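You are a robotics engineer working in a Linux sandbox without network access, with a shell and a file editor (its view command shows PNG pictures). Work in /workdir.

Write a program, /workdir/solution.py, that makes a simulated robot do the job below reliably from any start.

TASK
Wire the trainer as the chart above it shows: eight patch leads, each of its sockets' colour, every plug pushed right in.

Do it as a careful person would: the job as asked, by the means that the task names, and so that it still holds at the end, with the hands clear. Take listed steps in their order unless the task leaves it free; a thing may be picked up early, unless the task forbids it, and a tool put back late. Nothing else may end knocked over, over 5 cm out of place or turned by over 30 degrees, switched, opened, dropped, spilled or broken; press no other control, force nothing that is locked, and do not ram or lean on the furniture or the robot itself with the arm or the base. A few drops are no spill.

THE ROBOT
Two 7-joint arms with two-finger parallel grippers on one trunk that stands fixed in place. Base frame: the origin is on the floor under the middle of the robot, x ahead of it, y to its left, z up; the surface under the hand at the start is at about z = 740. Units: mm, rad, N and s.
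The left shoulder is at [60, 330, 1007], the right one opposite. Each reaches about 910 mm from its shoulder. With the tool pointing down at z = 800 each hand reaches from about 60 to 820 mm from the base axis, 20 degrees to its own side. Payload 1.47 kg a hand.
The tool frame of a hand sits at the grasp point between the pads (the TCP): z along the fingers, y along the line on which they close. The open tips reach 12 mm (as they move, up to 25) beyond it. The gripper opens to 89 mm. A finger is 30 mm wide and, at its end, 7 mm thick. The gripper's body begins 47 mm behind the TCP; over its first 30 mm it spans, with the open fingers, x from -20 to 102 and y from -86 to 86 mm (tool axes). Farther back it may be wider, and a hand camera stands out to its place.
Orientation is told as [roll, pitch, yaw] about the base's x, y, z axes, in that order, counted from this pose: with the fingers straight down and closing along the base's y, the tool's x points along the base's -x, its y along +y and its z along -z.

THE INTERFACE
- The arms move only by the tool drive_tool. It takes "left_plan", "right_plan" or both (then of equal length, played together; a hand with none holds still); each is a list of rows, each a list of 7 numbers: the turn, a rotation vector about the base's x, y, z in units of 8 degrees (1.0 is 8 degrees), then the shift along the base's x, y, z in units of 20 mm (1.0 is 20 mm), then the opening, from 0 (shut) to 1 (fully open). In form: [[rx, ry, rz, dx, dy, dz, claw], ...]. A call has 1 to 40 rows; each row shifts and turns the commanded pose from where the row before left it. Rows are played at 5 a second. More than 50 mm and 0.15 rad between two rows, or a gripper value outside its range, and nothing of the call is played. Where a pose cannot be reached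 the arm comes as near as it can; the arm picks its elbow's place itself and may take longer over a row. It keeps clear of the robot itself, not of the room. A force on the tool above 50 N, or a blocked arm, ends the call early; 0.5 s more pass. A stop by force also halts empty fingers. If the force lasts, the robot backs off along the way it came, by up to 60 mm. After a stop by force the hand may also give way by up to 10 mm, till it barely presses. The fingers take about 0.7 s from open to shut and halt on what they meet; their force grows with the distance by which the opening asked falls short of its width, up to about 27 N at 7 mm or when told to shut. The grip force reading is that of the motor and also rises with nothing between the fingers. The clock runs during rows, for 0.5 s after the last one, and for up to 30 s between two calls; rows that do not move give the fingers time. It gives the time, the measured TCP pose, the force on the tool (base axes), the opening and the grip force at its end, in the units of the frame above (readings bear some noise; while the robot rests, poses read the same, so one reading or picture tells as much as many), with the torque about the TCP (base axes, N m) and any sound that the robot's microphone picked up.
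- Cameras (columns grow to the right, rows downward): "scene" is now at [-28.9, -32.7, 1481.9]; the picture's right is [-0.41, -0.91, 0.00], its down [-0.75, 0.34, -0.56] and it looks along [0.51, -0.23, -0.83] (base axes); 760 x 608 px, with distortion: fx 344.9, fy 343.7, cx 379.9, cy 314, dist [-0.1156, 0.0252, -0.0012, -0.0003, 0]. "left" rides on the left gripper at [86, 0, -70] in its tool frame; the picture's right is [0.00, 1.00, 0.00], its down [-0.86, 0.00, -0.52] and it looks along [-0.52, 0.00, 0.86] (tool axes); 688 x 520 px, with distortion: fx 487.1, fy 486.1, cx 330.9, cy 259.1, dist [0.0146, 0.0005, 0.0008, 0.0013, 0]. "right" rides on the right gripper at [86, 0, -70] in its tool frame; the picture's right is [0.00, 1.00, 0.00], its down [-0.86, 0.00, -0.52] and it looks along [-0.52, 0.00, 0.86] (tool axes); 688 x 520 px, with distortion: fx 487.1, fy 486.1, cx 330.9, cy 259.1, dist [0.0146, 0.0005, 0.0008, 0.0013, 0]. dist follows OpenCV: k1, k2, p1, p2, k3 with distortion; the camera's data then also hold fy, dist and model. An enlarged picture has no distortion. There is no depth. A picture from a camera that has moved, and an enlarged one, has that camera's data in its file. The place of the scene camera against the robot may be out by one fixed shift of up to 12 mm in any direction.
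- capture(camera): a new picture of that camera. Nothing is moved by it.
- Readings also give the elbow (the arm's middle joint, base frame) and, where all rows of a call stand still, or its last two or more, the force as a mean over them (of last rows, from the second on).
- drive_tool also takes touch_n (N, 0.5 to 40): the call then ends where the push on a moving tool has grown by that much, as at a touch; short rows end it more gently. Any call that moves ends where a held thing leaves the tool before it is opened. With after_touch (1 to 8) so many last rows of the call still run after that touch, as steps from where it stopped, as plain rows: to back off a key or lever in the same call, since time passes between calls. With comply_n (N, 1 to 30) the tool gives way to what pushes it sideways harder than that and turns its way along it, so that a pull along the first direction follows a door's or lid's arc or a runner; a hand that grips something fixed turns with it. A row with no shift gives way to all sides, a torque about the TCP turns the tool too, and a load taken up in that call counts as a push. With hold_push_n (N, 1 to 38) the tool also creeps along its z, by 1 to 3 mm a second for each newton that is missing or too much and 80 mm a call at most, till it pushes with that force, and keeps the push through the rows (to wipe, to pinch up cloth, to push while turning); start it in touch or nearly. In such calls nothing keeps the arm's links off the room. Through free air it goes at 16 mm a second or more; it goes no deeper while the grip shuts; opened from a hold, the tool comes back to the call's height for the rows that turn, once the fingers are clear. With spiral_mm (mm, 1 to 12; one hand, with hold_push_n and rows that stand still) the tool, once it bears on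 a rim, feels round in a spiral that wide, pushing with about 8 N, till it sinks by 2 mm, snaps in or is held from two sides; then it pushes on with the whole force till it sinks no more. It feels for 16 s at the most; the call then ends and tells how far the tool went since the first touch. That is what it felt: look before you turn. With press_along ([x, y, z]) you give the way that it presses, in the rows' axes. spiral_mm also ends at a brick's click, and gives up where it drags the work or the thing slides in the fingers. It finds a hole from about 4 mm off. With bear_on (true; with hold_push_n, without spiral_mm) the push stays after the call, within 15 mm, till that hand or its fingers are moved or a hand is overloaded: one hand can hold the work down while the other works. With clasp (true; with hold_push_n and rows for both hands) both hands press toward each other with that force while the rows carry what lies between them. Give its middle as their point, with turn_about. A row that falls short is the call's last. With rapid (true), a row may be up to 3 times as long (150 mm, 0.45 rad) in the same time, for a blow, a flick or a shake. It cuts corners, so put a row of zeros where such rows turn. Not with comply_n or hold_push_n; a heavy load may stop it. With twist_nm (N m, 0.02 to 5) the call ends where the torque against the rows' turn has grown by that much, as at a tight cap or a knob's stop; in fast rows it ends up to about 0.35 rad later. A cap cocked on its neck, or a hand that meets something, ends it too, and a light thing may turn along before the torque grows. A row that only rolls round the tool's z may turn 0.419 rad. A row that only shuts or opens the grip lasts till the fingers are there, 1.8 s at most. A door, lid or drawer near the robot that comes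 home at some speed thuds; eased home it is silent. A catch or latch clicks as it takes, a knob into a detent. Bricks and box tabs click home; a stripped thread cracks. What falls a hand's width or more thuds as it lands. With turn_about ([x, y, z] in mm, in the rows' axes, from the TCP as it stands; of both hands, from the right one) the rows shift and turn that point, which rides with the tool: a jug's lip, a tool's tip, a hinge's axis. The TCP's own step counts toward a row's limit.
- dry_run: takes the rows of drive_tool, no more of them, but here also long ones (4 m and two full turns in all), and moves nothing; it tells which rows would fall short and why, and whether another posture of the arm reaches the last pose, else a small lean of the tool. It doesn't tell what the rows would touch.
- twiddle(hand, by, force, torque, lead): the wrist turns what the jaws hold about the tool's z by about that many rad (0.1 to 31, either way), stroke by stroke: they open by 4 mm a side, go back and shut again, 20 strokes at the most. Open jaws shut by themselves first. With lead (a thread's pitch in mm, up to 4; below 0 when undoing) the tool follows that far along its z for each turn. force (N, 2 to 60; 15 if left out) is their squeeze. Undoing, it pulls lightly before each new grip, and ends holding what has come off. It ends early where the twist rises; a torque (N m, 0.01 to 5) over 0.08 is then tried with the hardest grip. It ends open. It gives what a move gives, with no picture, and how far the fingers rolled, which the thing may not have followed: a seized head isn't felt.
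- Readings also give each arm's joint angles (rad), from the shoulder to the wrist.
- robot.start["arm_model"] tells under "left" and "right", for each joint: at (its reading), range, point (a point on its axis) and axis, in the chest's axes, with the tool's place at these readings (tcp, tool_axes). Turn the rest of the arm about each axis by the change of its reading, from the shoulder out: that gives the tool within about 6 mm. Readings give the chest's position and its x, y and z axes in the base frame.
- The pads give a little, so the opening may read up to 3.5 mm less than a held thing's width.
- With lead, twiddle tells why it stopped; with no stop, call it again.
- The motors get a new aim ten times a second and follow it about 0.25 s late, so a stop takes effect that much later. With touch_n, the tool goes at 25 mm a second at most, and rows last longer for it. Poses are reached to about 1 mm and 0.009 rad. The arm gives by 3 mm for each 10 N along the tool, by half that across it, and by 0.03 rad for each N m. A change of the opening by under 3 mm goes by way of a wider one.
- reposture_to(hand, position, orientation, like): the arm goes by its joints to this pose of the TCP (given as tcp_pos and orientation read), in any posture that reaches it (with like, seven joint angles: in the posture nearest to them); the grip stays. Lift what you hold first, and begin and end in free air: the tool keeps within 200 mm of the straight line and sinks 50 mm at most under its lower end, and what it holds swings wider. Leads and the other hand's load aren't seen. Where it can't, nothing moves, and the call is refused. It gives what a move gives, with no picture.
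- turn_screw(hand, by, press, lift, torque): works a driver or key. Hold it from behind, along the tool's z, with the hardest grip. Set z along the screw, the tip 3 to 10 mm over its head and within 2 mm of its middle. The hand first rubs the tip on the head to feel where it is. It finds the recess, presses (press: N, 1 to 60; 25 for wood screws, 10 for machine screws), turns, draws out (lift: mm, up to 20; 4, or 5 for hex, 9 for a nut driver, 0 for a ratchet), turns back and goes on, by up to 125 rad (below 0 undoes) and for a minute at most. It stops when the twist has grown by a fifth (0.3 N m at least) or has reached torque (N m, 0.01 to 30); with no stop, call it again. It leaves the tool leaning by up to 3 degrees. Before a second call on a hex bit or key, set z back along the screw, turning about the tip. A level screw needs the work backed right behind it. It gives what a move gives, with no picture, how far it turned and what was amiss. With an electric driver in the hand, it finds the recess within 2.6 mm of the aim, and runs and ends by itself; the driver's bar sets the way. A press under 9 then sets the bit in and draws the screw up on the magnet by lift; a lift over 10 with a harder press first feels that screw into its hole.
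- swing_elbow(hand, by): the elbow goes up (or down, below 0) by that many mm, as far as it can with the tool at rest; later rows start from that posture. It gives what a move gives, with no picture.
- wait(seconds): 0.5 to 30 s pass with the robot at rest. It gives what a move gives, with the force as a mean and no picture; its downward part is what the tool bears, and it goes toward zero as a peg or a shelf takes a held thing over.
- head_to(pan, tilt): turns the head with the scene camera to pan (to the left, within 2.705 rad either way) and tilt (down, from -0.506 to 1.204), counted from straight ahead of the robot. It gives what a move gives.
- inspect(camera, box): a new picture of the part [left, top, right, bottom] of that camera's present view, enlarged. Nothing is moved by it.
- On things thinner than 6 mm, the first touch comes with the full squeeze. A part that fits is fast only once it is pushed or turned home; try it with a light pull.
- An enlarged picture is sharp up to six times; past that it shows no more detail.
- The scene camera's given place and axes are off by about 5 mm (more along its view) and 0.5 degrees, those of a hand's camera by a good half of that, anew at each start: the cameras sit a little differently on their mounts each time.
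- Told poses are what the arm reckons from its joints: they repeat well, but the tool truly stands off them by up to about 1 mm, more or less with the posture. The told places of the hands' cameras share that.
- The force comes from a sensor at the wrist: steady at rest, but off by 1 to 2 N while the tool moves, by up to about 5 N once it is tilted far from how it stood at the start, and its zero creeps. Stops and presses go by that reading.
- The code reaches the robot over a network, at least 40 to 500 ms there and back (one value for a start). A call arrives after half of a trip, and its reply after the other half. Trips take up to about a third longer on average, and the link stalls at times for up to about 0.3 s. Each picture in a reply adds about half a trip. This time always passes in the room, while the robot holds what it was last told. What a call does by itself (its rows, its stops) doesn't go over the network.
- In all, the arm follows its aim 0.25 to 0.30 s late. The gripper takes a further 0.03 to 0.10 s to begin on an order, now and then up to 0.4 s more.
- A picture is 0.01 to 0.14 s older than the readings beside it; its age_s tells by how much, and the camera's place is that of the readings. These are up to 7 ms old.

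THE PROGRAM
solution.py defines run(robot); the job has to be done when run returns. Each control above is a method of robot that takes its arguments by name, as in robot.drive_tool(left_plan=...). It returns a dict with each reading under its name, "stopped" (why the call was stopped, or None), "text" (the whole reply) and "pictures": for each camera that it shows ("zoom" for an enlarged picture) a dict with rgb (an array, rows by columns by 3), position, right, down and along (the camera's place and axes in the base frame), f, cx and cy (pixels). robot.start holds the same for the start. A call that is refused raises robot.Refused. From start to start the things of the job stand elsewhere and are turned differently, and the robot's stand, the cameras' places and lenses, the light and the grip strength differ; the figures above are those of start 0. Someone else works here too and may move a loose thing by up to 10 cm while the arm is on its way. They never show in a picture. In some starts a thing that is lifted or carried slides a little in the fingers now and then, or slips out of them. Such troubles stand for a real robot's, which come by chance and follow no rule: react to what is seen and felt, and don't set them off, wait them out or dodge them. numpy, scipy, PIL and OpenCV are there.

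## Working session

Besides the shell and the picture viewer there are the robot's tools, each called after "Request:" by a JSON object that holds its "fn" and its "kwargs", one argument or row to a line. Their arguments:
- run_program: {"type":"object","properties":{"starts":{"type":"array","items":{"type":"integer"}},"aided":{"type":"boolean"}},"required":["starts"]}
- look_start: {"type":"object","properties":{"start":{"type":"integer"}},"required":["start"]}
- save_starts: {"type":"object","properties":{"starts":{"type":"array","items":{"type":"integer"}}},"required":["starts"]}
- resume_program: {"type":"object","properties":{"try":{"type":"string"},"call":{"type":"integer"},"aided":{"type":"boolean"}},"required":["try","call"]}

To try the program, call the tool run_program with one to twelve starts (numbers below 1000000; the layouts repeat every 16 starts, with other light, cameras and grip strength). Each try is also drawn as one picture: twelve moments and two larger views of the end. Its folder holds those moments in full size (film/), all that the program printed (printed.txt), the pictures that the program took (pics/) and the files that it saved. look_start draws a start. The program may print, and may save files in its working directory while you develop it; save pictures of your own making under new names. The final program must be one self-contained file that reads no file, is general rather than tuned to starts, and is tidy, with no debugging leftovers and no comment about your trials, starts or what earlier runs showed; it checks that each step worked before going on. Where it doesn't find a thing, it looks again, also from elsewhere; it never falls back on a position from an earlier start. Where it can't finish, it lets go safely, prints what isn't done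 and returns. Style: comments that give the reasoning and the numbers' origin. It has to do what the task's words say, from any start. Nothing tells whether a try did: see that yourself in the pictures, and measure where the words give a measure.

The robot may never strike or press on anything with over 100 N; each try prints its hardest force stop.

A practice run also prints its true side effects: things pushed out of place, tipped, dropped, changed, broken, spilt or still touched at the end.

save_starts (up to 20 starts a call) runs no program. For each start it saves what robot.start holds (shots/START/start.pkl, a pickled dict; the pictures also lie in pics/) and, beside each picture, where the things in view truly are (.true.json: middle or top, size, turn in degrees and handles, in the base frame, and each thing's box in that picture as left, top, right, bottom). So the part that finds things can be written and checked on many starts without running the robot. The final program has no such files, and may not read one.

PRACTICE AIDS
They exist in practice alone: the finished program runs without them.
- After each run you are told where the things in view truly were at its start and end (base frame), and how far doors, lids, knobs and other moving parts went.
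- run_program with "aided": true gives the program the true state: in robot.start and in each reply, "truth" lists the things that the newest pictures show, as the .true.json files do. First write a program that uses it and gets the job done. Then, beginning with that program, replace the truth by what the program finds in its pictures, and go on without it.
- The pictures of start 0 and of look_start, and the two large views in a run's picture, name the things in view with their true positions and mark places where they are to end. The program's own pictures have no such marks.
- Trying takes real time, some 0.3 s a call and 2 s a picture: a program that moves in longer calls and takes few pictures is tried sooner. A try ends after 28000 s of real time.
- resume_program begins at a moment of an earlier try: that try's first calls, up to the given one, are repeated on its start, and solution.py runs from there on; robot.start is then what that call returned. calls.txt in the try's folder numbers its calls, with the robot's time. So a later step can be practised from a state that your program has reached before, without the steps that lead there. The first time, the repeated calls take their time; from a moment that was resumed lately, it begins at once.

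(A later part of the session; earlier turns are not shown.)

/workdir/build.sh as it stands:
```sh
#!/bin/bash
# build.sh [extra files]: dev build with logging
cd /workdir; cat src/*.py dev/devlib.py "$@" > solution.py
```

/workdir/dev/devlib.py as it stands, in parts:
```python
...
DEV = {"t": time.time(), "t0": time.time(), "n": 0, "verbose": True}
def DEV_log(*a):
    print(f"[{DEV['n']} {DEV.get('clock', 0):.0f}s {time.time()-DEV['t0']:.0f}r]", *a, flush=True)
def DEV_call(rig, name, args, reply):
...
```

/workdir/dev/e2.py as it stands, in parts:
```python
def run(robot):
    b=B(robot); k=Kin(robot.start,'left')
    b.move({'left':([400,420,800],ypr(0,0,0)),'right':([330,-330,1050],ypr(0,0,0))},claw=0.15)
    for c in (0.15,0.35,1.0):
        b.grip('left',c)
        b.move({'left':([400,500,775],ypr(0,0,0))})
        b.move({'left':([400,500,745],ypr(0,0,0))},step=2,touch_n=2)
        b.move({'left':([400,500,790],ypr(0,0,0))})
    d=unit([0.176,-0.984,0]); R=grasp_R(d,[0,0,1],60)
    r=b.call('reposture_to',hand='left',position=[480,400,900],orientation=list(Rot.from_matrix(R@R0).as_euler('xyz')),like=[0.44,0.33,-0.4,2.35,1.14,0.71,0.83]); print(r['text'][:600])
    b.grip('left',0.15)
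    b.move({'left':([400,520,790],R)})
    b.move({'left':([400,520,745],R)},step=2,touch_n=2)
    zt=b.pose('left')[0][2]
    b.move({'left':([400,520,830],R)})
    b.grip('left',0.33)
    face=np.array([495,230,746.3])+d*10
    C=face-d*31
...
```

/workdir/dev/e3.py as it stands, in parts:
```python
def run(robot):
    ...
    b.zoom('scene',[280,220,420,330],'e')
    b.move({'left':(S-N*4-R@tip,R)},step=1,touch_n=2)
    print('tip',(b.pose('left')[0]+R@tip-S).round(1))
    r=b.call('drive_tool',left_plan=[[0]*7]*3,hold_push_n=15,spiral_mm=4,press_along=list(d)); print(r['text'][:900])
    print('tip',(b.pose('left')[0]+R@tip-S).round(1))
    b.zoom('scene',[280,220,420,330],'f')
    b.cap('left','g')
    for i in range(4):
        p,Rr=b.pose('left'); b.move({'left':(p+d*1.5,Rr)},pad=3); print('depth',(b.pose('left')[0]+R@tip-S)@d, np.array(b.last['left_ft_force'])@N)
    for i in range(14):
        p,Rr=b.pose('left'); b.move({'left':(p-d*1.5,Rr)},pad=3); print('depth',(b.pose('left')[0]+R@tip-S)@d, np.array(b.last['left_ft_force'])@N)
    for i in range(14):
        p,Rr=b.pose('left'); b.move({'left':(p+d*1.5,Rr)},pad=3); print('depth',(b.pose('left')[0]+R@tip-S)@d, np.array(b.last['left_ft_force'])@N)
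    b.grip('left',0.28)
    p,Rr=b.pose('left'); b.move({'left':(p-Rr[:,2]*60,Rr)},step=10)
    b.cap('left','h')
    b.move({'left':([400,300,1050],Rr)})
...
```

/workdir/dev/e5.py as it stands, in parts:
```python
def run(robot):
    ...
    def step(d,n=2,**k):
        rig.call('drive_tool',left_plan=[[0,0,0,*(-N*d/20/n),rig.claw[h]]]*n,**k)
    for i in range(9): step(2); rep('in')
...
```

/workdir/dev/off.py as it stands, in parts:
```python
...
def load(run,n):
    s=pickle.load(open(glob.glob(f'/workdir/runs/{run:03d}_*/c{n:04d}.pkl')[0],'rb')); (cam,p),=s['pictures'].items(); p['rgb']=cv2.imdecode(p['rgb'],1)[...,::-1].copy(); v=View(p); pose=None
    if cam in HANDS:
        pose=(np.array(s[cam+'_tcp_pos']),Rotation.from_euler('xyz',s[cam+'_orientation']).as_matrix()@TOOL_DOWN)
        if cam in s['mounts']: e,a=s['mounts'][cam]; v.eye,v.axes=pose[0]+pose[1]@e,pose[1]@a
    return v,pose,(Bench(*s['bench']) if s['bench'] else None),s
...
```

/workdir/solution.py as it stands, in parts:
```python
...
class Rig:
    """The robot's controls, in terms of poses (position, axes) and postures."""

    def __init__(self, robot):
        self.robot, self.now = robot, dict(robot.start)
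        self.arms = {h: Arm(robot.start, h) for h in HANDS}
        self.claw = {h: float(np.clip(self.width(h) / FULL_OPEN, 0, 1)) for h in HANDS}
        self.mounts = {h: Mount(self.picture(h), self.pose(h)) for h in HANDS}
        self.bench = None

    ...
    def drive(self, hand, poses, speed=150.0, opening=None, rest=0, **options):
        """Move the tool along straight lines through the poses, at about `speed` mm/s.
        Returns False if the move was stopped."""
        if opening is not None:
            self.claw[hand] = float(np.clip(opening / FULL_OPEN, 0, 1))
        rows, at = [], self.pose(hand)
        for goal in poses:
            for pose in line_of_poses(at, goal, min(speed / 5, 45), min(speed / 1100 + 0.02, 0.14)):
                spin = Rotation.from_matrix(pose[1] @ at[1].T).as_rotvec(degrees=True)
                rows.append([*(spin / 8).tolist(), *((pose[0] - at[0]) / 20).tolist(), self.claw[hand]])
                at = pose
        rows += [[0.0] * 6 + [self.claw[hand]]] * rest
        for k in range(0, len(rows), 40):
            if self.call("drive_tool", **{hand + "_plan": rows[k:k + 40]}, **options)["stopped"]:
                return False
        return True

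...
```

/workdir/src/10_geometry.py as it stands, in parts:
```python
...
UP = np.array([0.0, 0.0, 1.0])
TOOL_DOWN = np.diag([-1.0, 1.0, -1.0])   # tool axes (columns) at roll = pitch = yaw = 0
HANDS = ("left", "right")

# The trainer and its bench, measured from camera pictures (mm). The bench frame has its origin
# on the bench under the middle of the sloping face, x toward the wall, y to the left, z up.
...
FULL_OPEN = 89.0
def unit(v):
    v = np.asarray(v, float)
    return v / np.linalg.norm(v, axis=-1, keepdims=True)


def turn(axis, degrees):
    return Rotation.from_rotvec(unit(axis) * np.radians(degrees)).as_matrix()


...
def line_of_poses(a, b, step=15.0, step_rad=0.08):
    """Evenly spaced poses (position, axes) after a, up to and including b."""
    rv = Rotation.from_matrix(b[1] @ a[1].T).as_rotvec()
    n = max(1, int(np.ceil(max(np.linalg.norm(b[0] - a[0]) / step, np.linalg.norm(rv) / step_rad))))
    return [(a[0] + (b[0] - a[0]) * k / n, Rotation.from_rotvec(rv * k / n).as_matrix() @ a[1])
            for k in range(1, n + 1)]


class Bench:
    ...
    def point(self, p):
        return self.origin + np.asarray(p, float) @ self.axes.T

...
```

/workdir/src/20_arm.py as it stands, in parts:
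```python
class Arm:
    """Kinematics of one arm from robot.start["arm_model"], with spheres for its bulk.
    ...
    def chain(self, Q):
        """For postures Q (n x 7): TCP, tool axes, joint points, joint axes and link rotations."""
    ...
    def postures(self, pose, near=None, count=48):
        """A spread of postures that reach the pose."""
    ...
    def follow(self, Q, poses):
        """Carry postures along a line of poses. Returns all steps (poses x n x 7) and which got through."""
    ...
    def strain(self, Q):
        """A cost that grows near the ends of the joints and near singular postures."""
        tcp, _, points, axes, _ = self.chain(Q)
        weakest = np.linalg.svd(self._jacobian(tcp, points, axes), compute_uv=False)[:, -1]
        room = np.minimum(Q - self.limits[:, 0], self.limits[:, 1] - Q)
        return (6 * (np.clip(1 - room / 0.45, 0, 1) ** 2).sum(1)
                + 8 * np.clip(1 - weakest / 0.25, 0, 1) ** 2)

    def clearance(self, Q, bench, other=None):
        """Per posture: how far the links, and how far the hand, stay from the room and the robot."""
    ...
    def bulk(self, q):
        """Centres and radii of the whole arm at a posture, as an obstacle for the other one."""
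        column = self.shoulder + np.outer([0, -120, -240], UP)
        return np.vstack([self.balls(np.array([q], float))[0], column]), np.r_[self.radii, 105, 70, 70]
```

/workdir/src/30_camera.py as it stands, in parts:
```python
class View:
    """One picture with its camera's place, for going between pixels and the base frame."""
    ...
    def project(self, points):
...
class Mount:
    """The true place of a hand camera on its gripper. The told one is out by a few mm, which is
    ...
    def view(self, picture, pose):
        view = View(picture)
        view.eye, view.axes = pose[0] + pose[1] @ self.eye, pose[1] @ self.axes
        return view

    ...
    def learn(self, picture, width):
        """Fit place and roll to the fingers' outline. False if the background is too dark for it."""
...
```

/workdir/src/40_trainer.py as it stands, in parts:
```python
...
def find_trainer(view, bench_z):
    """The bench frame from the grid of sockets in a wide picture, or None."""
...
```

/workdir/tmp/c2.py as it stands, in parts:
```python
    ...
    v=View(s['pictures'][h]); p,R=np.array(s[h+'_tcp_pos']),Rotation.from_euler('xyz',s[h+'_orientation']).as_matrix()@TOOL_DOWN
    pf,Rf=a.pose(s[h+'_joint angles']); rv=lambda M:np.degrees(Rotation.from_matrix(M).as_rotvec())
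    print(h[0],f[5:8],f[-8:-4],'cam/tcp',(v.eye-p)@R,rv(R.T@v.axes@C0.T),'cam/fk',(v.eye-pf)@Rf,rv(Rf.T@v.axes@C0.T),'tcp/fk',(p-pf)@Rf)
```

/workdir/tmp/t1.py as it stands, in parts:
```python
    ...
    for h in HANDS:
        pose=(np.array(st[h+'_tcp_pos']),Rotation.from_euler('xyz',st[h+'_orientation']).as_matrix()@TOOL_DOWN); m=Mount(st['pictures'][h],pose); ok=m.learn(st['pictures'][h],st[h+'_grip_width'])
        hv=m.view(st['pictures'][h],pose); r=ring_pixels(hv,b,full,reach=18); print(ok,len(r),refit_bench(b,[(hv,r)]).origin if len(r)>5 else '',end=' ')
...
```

View /workdir/tmp/a.png

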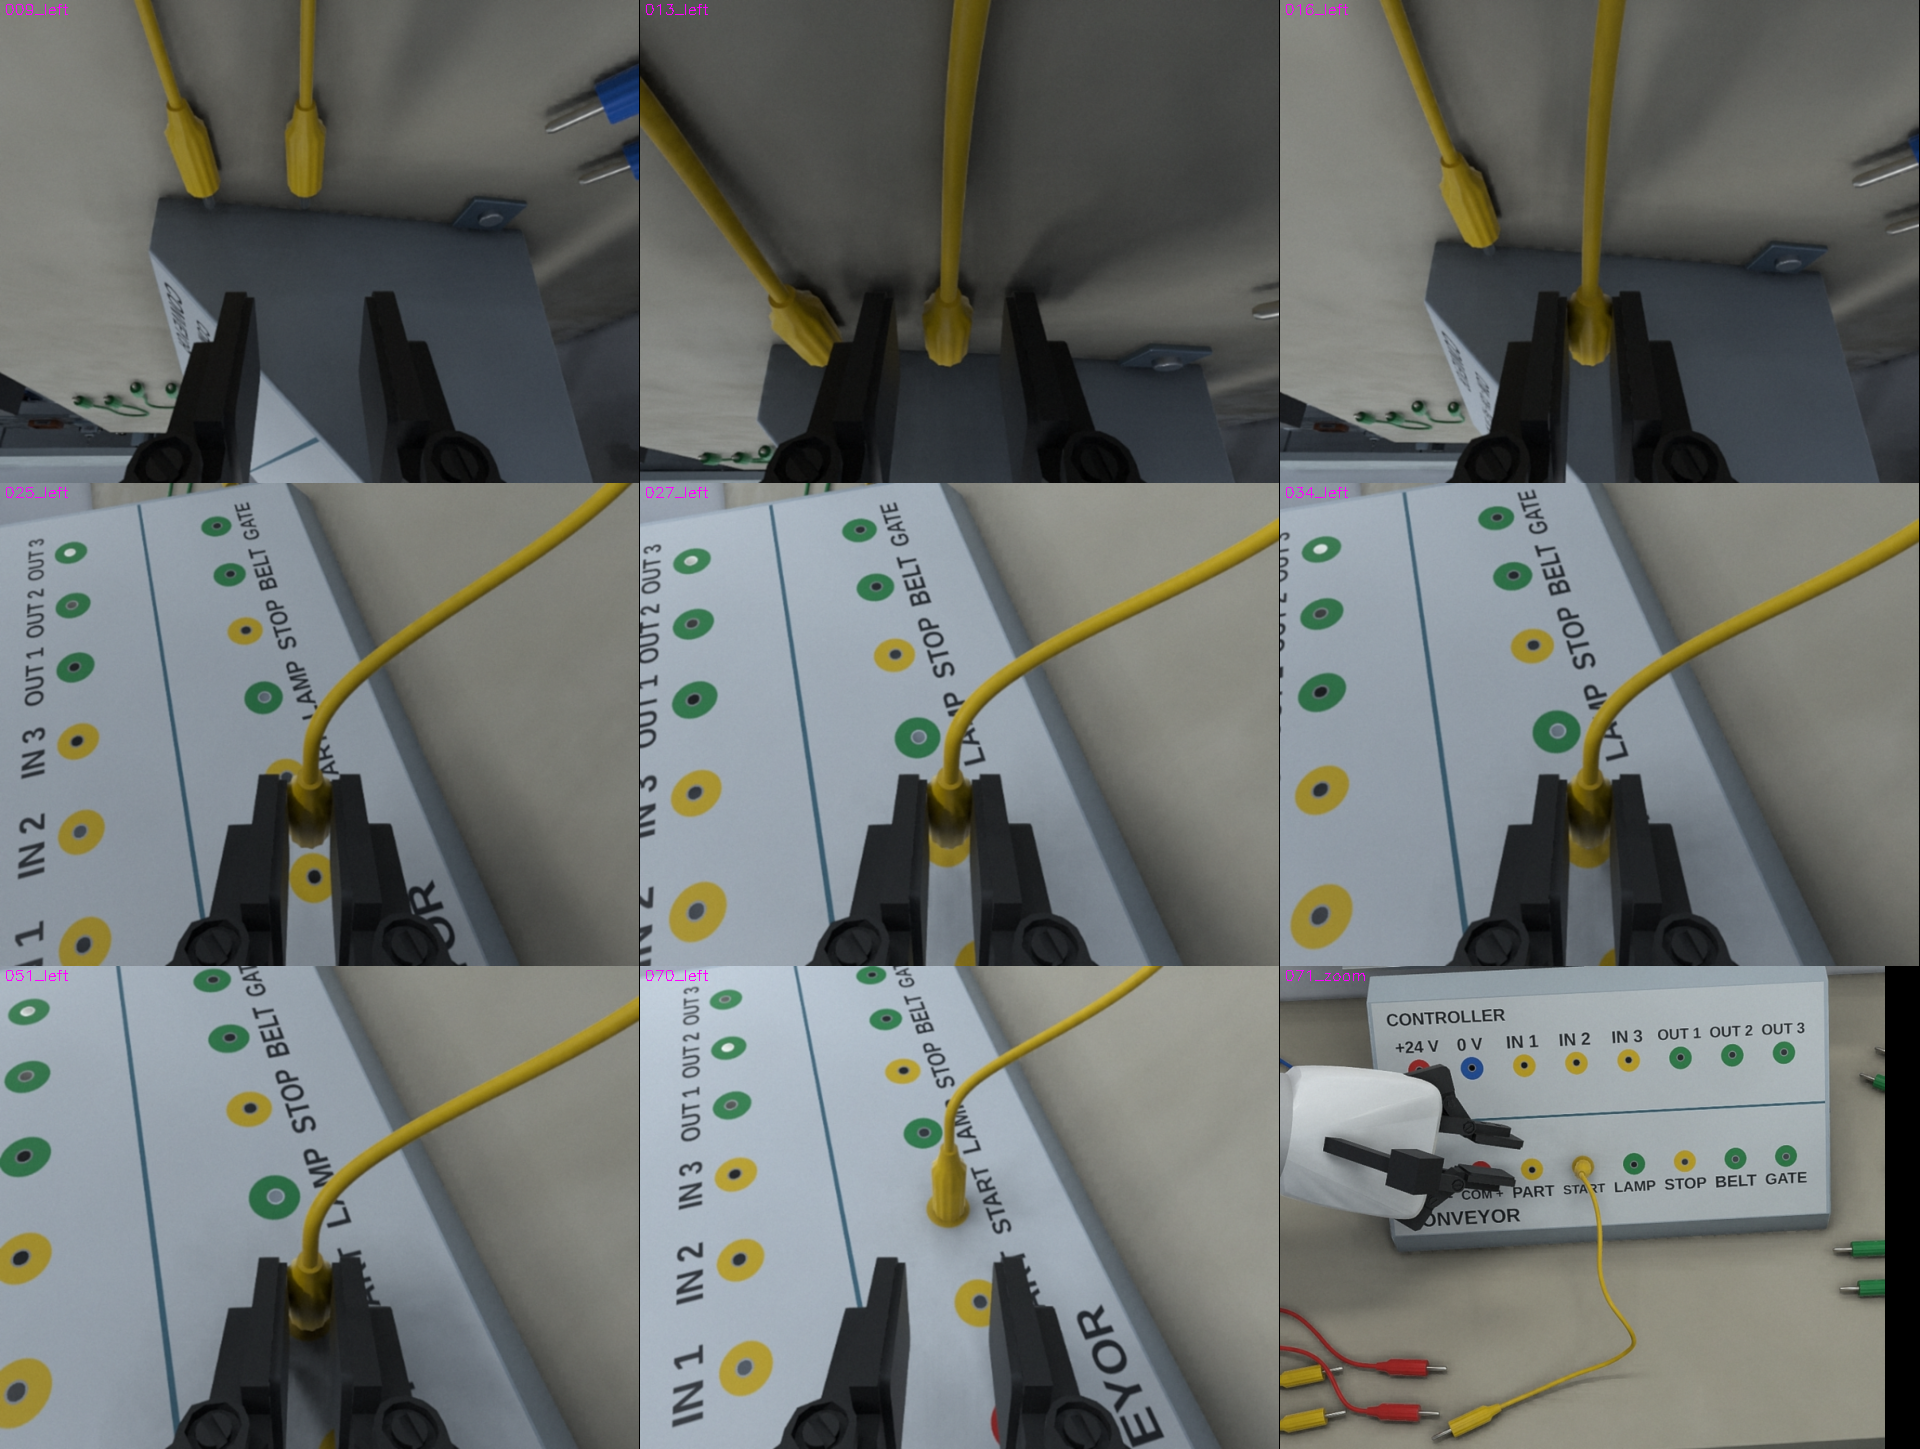

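```bash
cd /workdir && cat > src/50_rig.py <<'EOF'
class Rig:
    """The robot's controls, in terms of poses (position, axes) and postures."""

    def __init__(self, robot):
        self.robot, self.now = robot, dict(robot.start)
        self.arms = {h: Arm(robot.start, h) for h in HANDS}
        self.claw = {h: float(np.clip(self.width(h) / FULL_OPEN, 0, 1)) for h in HANDS}
        self.bench = None
        self.loops = []         # middles of the plugged leads' cords, which free travel keeps off
        self.rng = np.random.default_rng(2)
        self.mounts = {}
        for hand in HANDS:
            picture = self.picture(hand)
            self.mounts[hand] = Mount(picture, self.pose(hand))
            self.mounts[hand].learn(picture, self.width(hand))

    def call(self, name, **args):
        reply = getattr(self.robot, name)(**args)
        self.now.update(reply)
        DEV_call(self, name, args, reply)  # DEV
        return reply

    def pose(self, hand):
        return (np.array(self.now[hand + "_tcp_pos"], float),
                Rotation.from_euler("xyz", self.now[hand + "_orientation"]).as_matrix() @ TOOL_DOWN)

    def joints(self, hand):
        return np.array(self.now[hand + "_joint angles"], float)

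    def width(self, hand):
        return self.now[hand + "_grip_width"]

    def force(self, hand):
        return np.array(self.now[hand + "_ft_force"], float)

    def picture(self, camera):
        return self.call("capture", camera=camera)["pictures"][camera]

    def look(self, hand):
        picture, mount = self.picture(hand), self.mounts[hand]
        if not mount.known and self.width(hand) > FULL_OPEN - 3:
            mount.learn(picture, self.width(hand))
        return mount.view(picture, self.pose(hand))

    def zoom(self, box):
        return View(self.call("inspect", camera="scene", box=[int(b) for b in box])["pictures"]["zoom"])

    def drive(self, hand, poses, speed=150.0, opening=None, rest=0, **options):
        """Move the tool along straight lines through the poses, at about `speed` mm/s.
        Returns False if the move was stopped."""
        if opening is not None:
            self.claw[hand] = float(np.clip(opening / FULL_OPEN, 0, 1))
        rows, at = [], self.pose(hand)
        for goal in poses:
            for pose in line_of_poses(at, goal, min(speed / 5, 45), min(speed / 1100 + 0.02, 0.14)):
                spin = Rotation.from_matrix(pose[1] @ at[1].T).as_rotvec(degrees=True)
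                rows.append([*(spin / 8).tolist(), *((pose[0] - at[0]) / 20).tolist(), self.claw[hand]])
                at = pose
        rows += [[0.0] * 6 + [self.claw[hand]]] * rest
        for k in range(0, len(rows), 40):
            if self.call("drive_tool", **{hand + "_plan": rows[k:k + 40]}, **options)["stopped"]:
                return False
        return True

    def grip(self, hand, opening):
        self.drive(hand, [], opening=opening, rest=1)

    def reposture(self, hand, q):
        position, axes = self.arms[hand].pose(q)
        try:
            reply = self.call("reposture_to", hand=hand, position=position.tolist(), like=list(map(float, q)),
                              orientation=Rotation.from_matrix(axes @ TOOL_DOWN).as_euler("xyz").tolist())
        except self.robot.Refused as refusal:
            DEV_log("refused", refusal)  # DEV
            return False
        return not reply["stopped"]

    def gaps(self, hand, Q, loops=False):
        """Clearance of the links and of the hand, with the other arm where it stands."""
        other = HANDS[1 - HANDS.index(hand)]
        centres, radii = self.arms[other].bulk(self.joints(other))
        if loops and self.loops:
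            centres, radii = np.vstack([centres] + self.loops), np.r_[radii, [60.0] * len(self.loops)]
        return self.arms[hand].clearance(Q, self.bench, (centres, radii))

    def posture_cost(self, hand, Q, hand_gap):
        links, tool = self.gaps(hand, Q)
        cost = self.arms[hand].strain(Q) + np.clip(40 - links, 0, None) / 15
        return np.where((links > 8) & (tool > hand_gap), cost, np.inf)

    def chains(self, hand, poses, hand_gap=4.0, seeds=None, keep=14):
        """Ways to carry the tool along straight lines through the poses, as postures at each
        (ways x poses x 7), and their costs. They are sought from the first pose on."""
        arm = self.arms[hand]
        Q = arm.postures(poses[0], self.joints(hand)) if seeds is None else np.array(seeds)
        none = np.zeros((0, len(poses), 7)), np.zeros(0)
        if not len(Q):
            return none
        cost = self.posture_cost(hand, Q, hand_gap) if seeds is None else np.zeros(len(Q))
        chosen = []
        for k in np.argsort(cost):
            if np.isfinite(cost[k]) and all(np.abs(Q[k] - Q[j]).max() > 0.3 for j in chosen):
                chosen.append(k)
        ways, cost = Q[chosen[:keep], None], cost[chosen[:keep]]
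        for a, b in zip(poses, poses[1:]):
            if not len(ways):
                return none
            steps, good = arm.follow(ways[:, -1], line_of_poses(a, b, 35, 0.2))
            along = self.posture_cost(hand, steps.reshape(-1, 7), hand_gap).reshape(steps.shape[:2])
            cost = np.maximum(cost, along.max(0))
            good &= np.isfinite(cost)
            ways, cost = np.concatenate([ways, steps[-1][:, None]], 1)[good], cost[good]
        return ways, cost

    def effort(self, hand, Q):
        """A cost for the way from the present posture: the big joints count most."""
        return np.linalg.norm((Q - self.joints(hand)) * [1, 1, 0.8, 0.8, 0.5, 0.5, 0.35], axis=-1)

    def route(self, hand, goal, allowed=None):
        """Postures to pass on the way to `goal`, each reached by turning all joints evenly.
        allowed(positions, axes) may rule out poses of the tool. None if no way is found."""
        arm, start = self.arms[hand], self.joints(hand)
        links, tool = self.gaps(hand, np.array([start, goal]), True)
        need_links, need_tool = min(15, links.min() - 3), min(35, tool.min() - 3)

        def clear(A, B):
            n = int(np.abs(B - A).max() / 0.12) + 3
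            Q = (A + (B - A) * np.linspace(0, 1, n)[:, None, None]).reshape(-1, 7)
            links, tool = self.gaps(hand, Q, True)
            ok = (links > need_links) & (tool > need_tool)
            if allowed:
                ok &= allowed(*arm.chain(Q)[:2])
            return ok.reshape(n, -1).all(0)

        if clear(start[None], goal[None])[0]:
            return [goal]
        for spread in (0.2, 0.35, 0.6, 0.6, 1.0, 1.0):
            # Postures strewn about the straight way; one, or two in turn, are tried as a detour.
            share = self.rng.uniform(0.1, 0.9, (400, 1))
            via = np.clip(start + (goal - start) * share + self.rng.normal(size=(400, 7)) * spread,
                          arm.limits[:, 0] + 0.15, arm.limits[:, 1] - 0.15)
            via = via[clear(via, via)]
            via = via[np.argsort(np.linalg.norm(via - start, axis=1) + np.linalg.norm(via - goal, axis=1))[:60]]
            if not len(via):
                continue
            first, last = clear(start[None], via), clear(via, goal[None])
            if (first & last).any():
                return [via[(first & last).argmax()], goal]
            pairs = np.array([(a, b) for a in via[first][:10] for b in via[last][:10]])
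            if len(pairs):
                linked = clear(pairs[:, 0], pairs[:, 1])
                if linked.any():
                    return [*pairs[linked.argmax()], goal]
        return None

    def travel(self, hand, goals, costs, allowed=None):
        """Go through free air to the best of these postures that has a way to it.
        Returns its index, or None."""
        for k in np.argsort(costs + 0.7 * self.effort(hand, goals))[:4]:
            stops = self.route(hand, goals[k], allowed)
            if stops is not None and all(self.leg(hand, q) for q in stops):
                return k
        return None

    def leg(self, hand, q, splits=2):
        """reposture_to strays from an even turn of the joints where that takes the tool 200 mm
        off the straight line or 50 mm under it, so such a leg is halved."""
        start = self.joints(hand)
        if np.abs(q - start).max() < 0.02:
            return True
        path = self.arms[hand].chain(np.linspace(start, q, 11))[0]
        stray = np.linalg.norm(path - np.linspace(path[0], path[-1], 11), axis=1).max()
        if stray < 170 and path[:, 2].min() > path[[0, -1], 2].min() - 40 and self.reposture(hand, q):
            return np.abs(self.joints(hand) - q).max() < 0.6
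        return splits > 0 and self.leg(hand, (self.joints(hand) + q) / 2, splits - 1) and self.leg(hand, q, splits - 1)

    def reach(self, hand, options):
        """Travel to the best of [(pose, cost)] in free air."""
        goals, costs = [np.zeros((0, 7))], [[]]
        for pose, extra in options:
            ways, cost = self.chains(hand, [pose], 30, keep=5)
            if len(ways):
                clear = np.minimum(*self.gaps(hand, ways[:, 0], True)) > 8
                goals.append(ways[clear, 0])
                costs.append(cost[clear] + extra)
        return self.travel(hand, np.vstack(goals), np.concatenate(costs)) is not None

    def look_at(self, hand, target, distance, tilts=(15, 30, 45), shun=None):
        """A picture of a point from above, or None. `shun` is a place to keep the camera from."""
        mount, ahead = self.mounts[hand], unit((target - self.arms[hand].shoulder) * [1, 1, 0] + [300, 0, 0])
        options = []
        for tilt in tilts:
            for swing in (0, -35, 35):
                way = turn(UP, swing) @ ahead
                along = np.sin(np.radians(tilt)) * way - np.cos(np.radians(tilt)) * UP
                right = np.cross(UP, way)
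                axes = np.column_stack([right, np.cross(along, right), along]) @ mount.axes.T
                eye = target - along * distance
                if shun is None or np.linalg.norm(eye - shun) > 110:
                    options.append(((eye - axes @ mount.eye, axes), abs(tilt - tilts[0]) / 30 + abs(way[1])))
        return self.look(hand) if self.reach(hand, options) else None


EOF
cat > dev/e6.py <<'EOF'
def run(robot):
    rig=Rig(robot); DEV['verbose']=True
    v=View(robot.start['pictures']['scene']); b=find_trainer(v,740); DEV_log('wide',b and b.origin)
    if b is None:
        b=find_trainer(rig.zoom([190,152,570,456]),740); DEV_log('zoom',b and b.origin)
    rig.bench=b
    for h,s in (('left',1),('right',-1)):
        rig.look_at(h,b.point([-50,s*290,0]),430)
    v=View(rig.picture('scene'))
    uv=v.project(b.point([[-70,200,20],[-70,-200,20],[240,230,440],[240,-230,440]]))
    rig.zoom([*np.maximum(uv.min(0),0),*np.minimum(uv.max(0),v.size)])
    for h,s in (('left',1),('right',-1)):
        rig.look_at(h,b.point([-60,s*100,40]),400,(30,15,45))
        rig.look_at(h,b.point([-50,s*290,0]),430)
    DEV_log('done')
EOF
./build.sh dev/e6.py
```

```text
(no output)
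```

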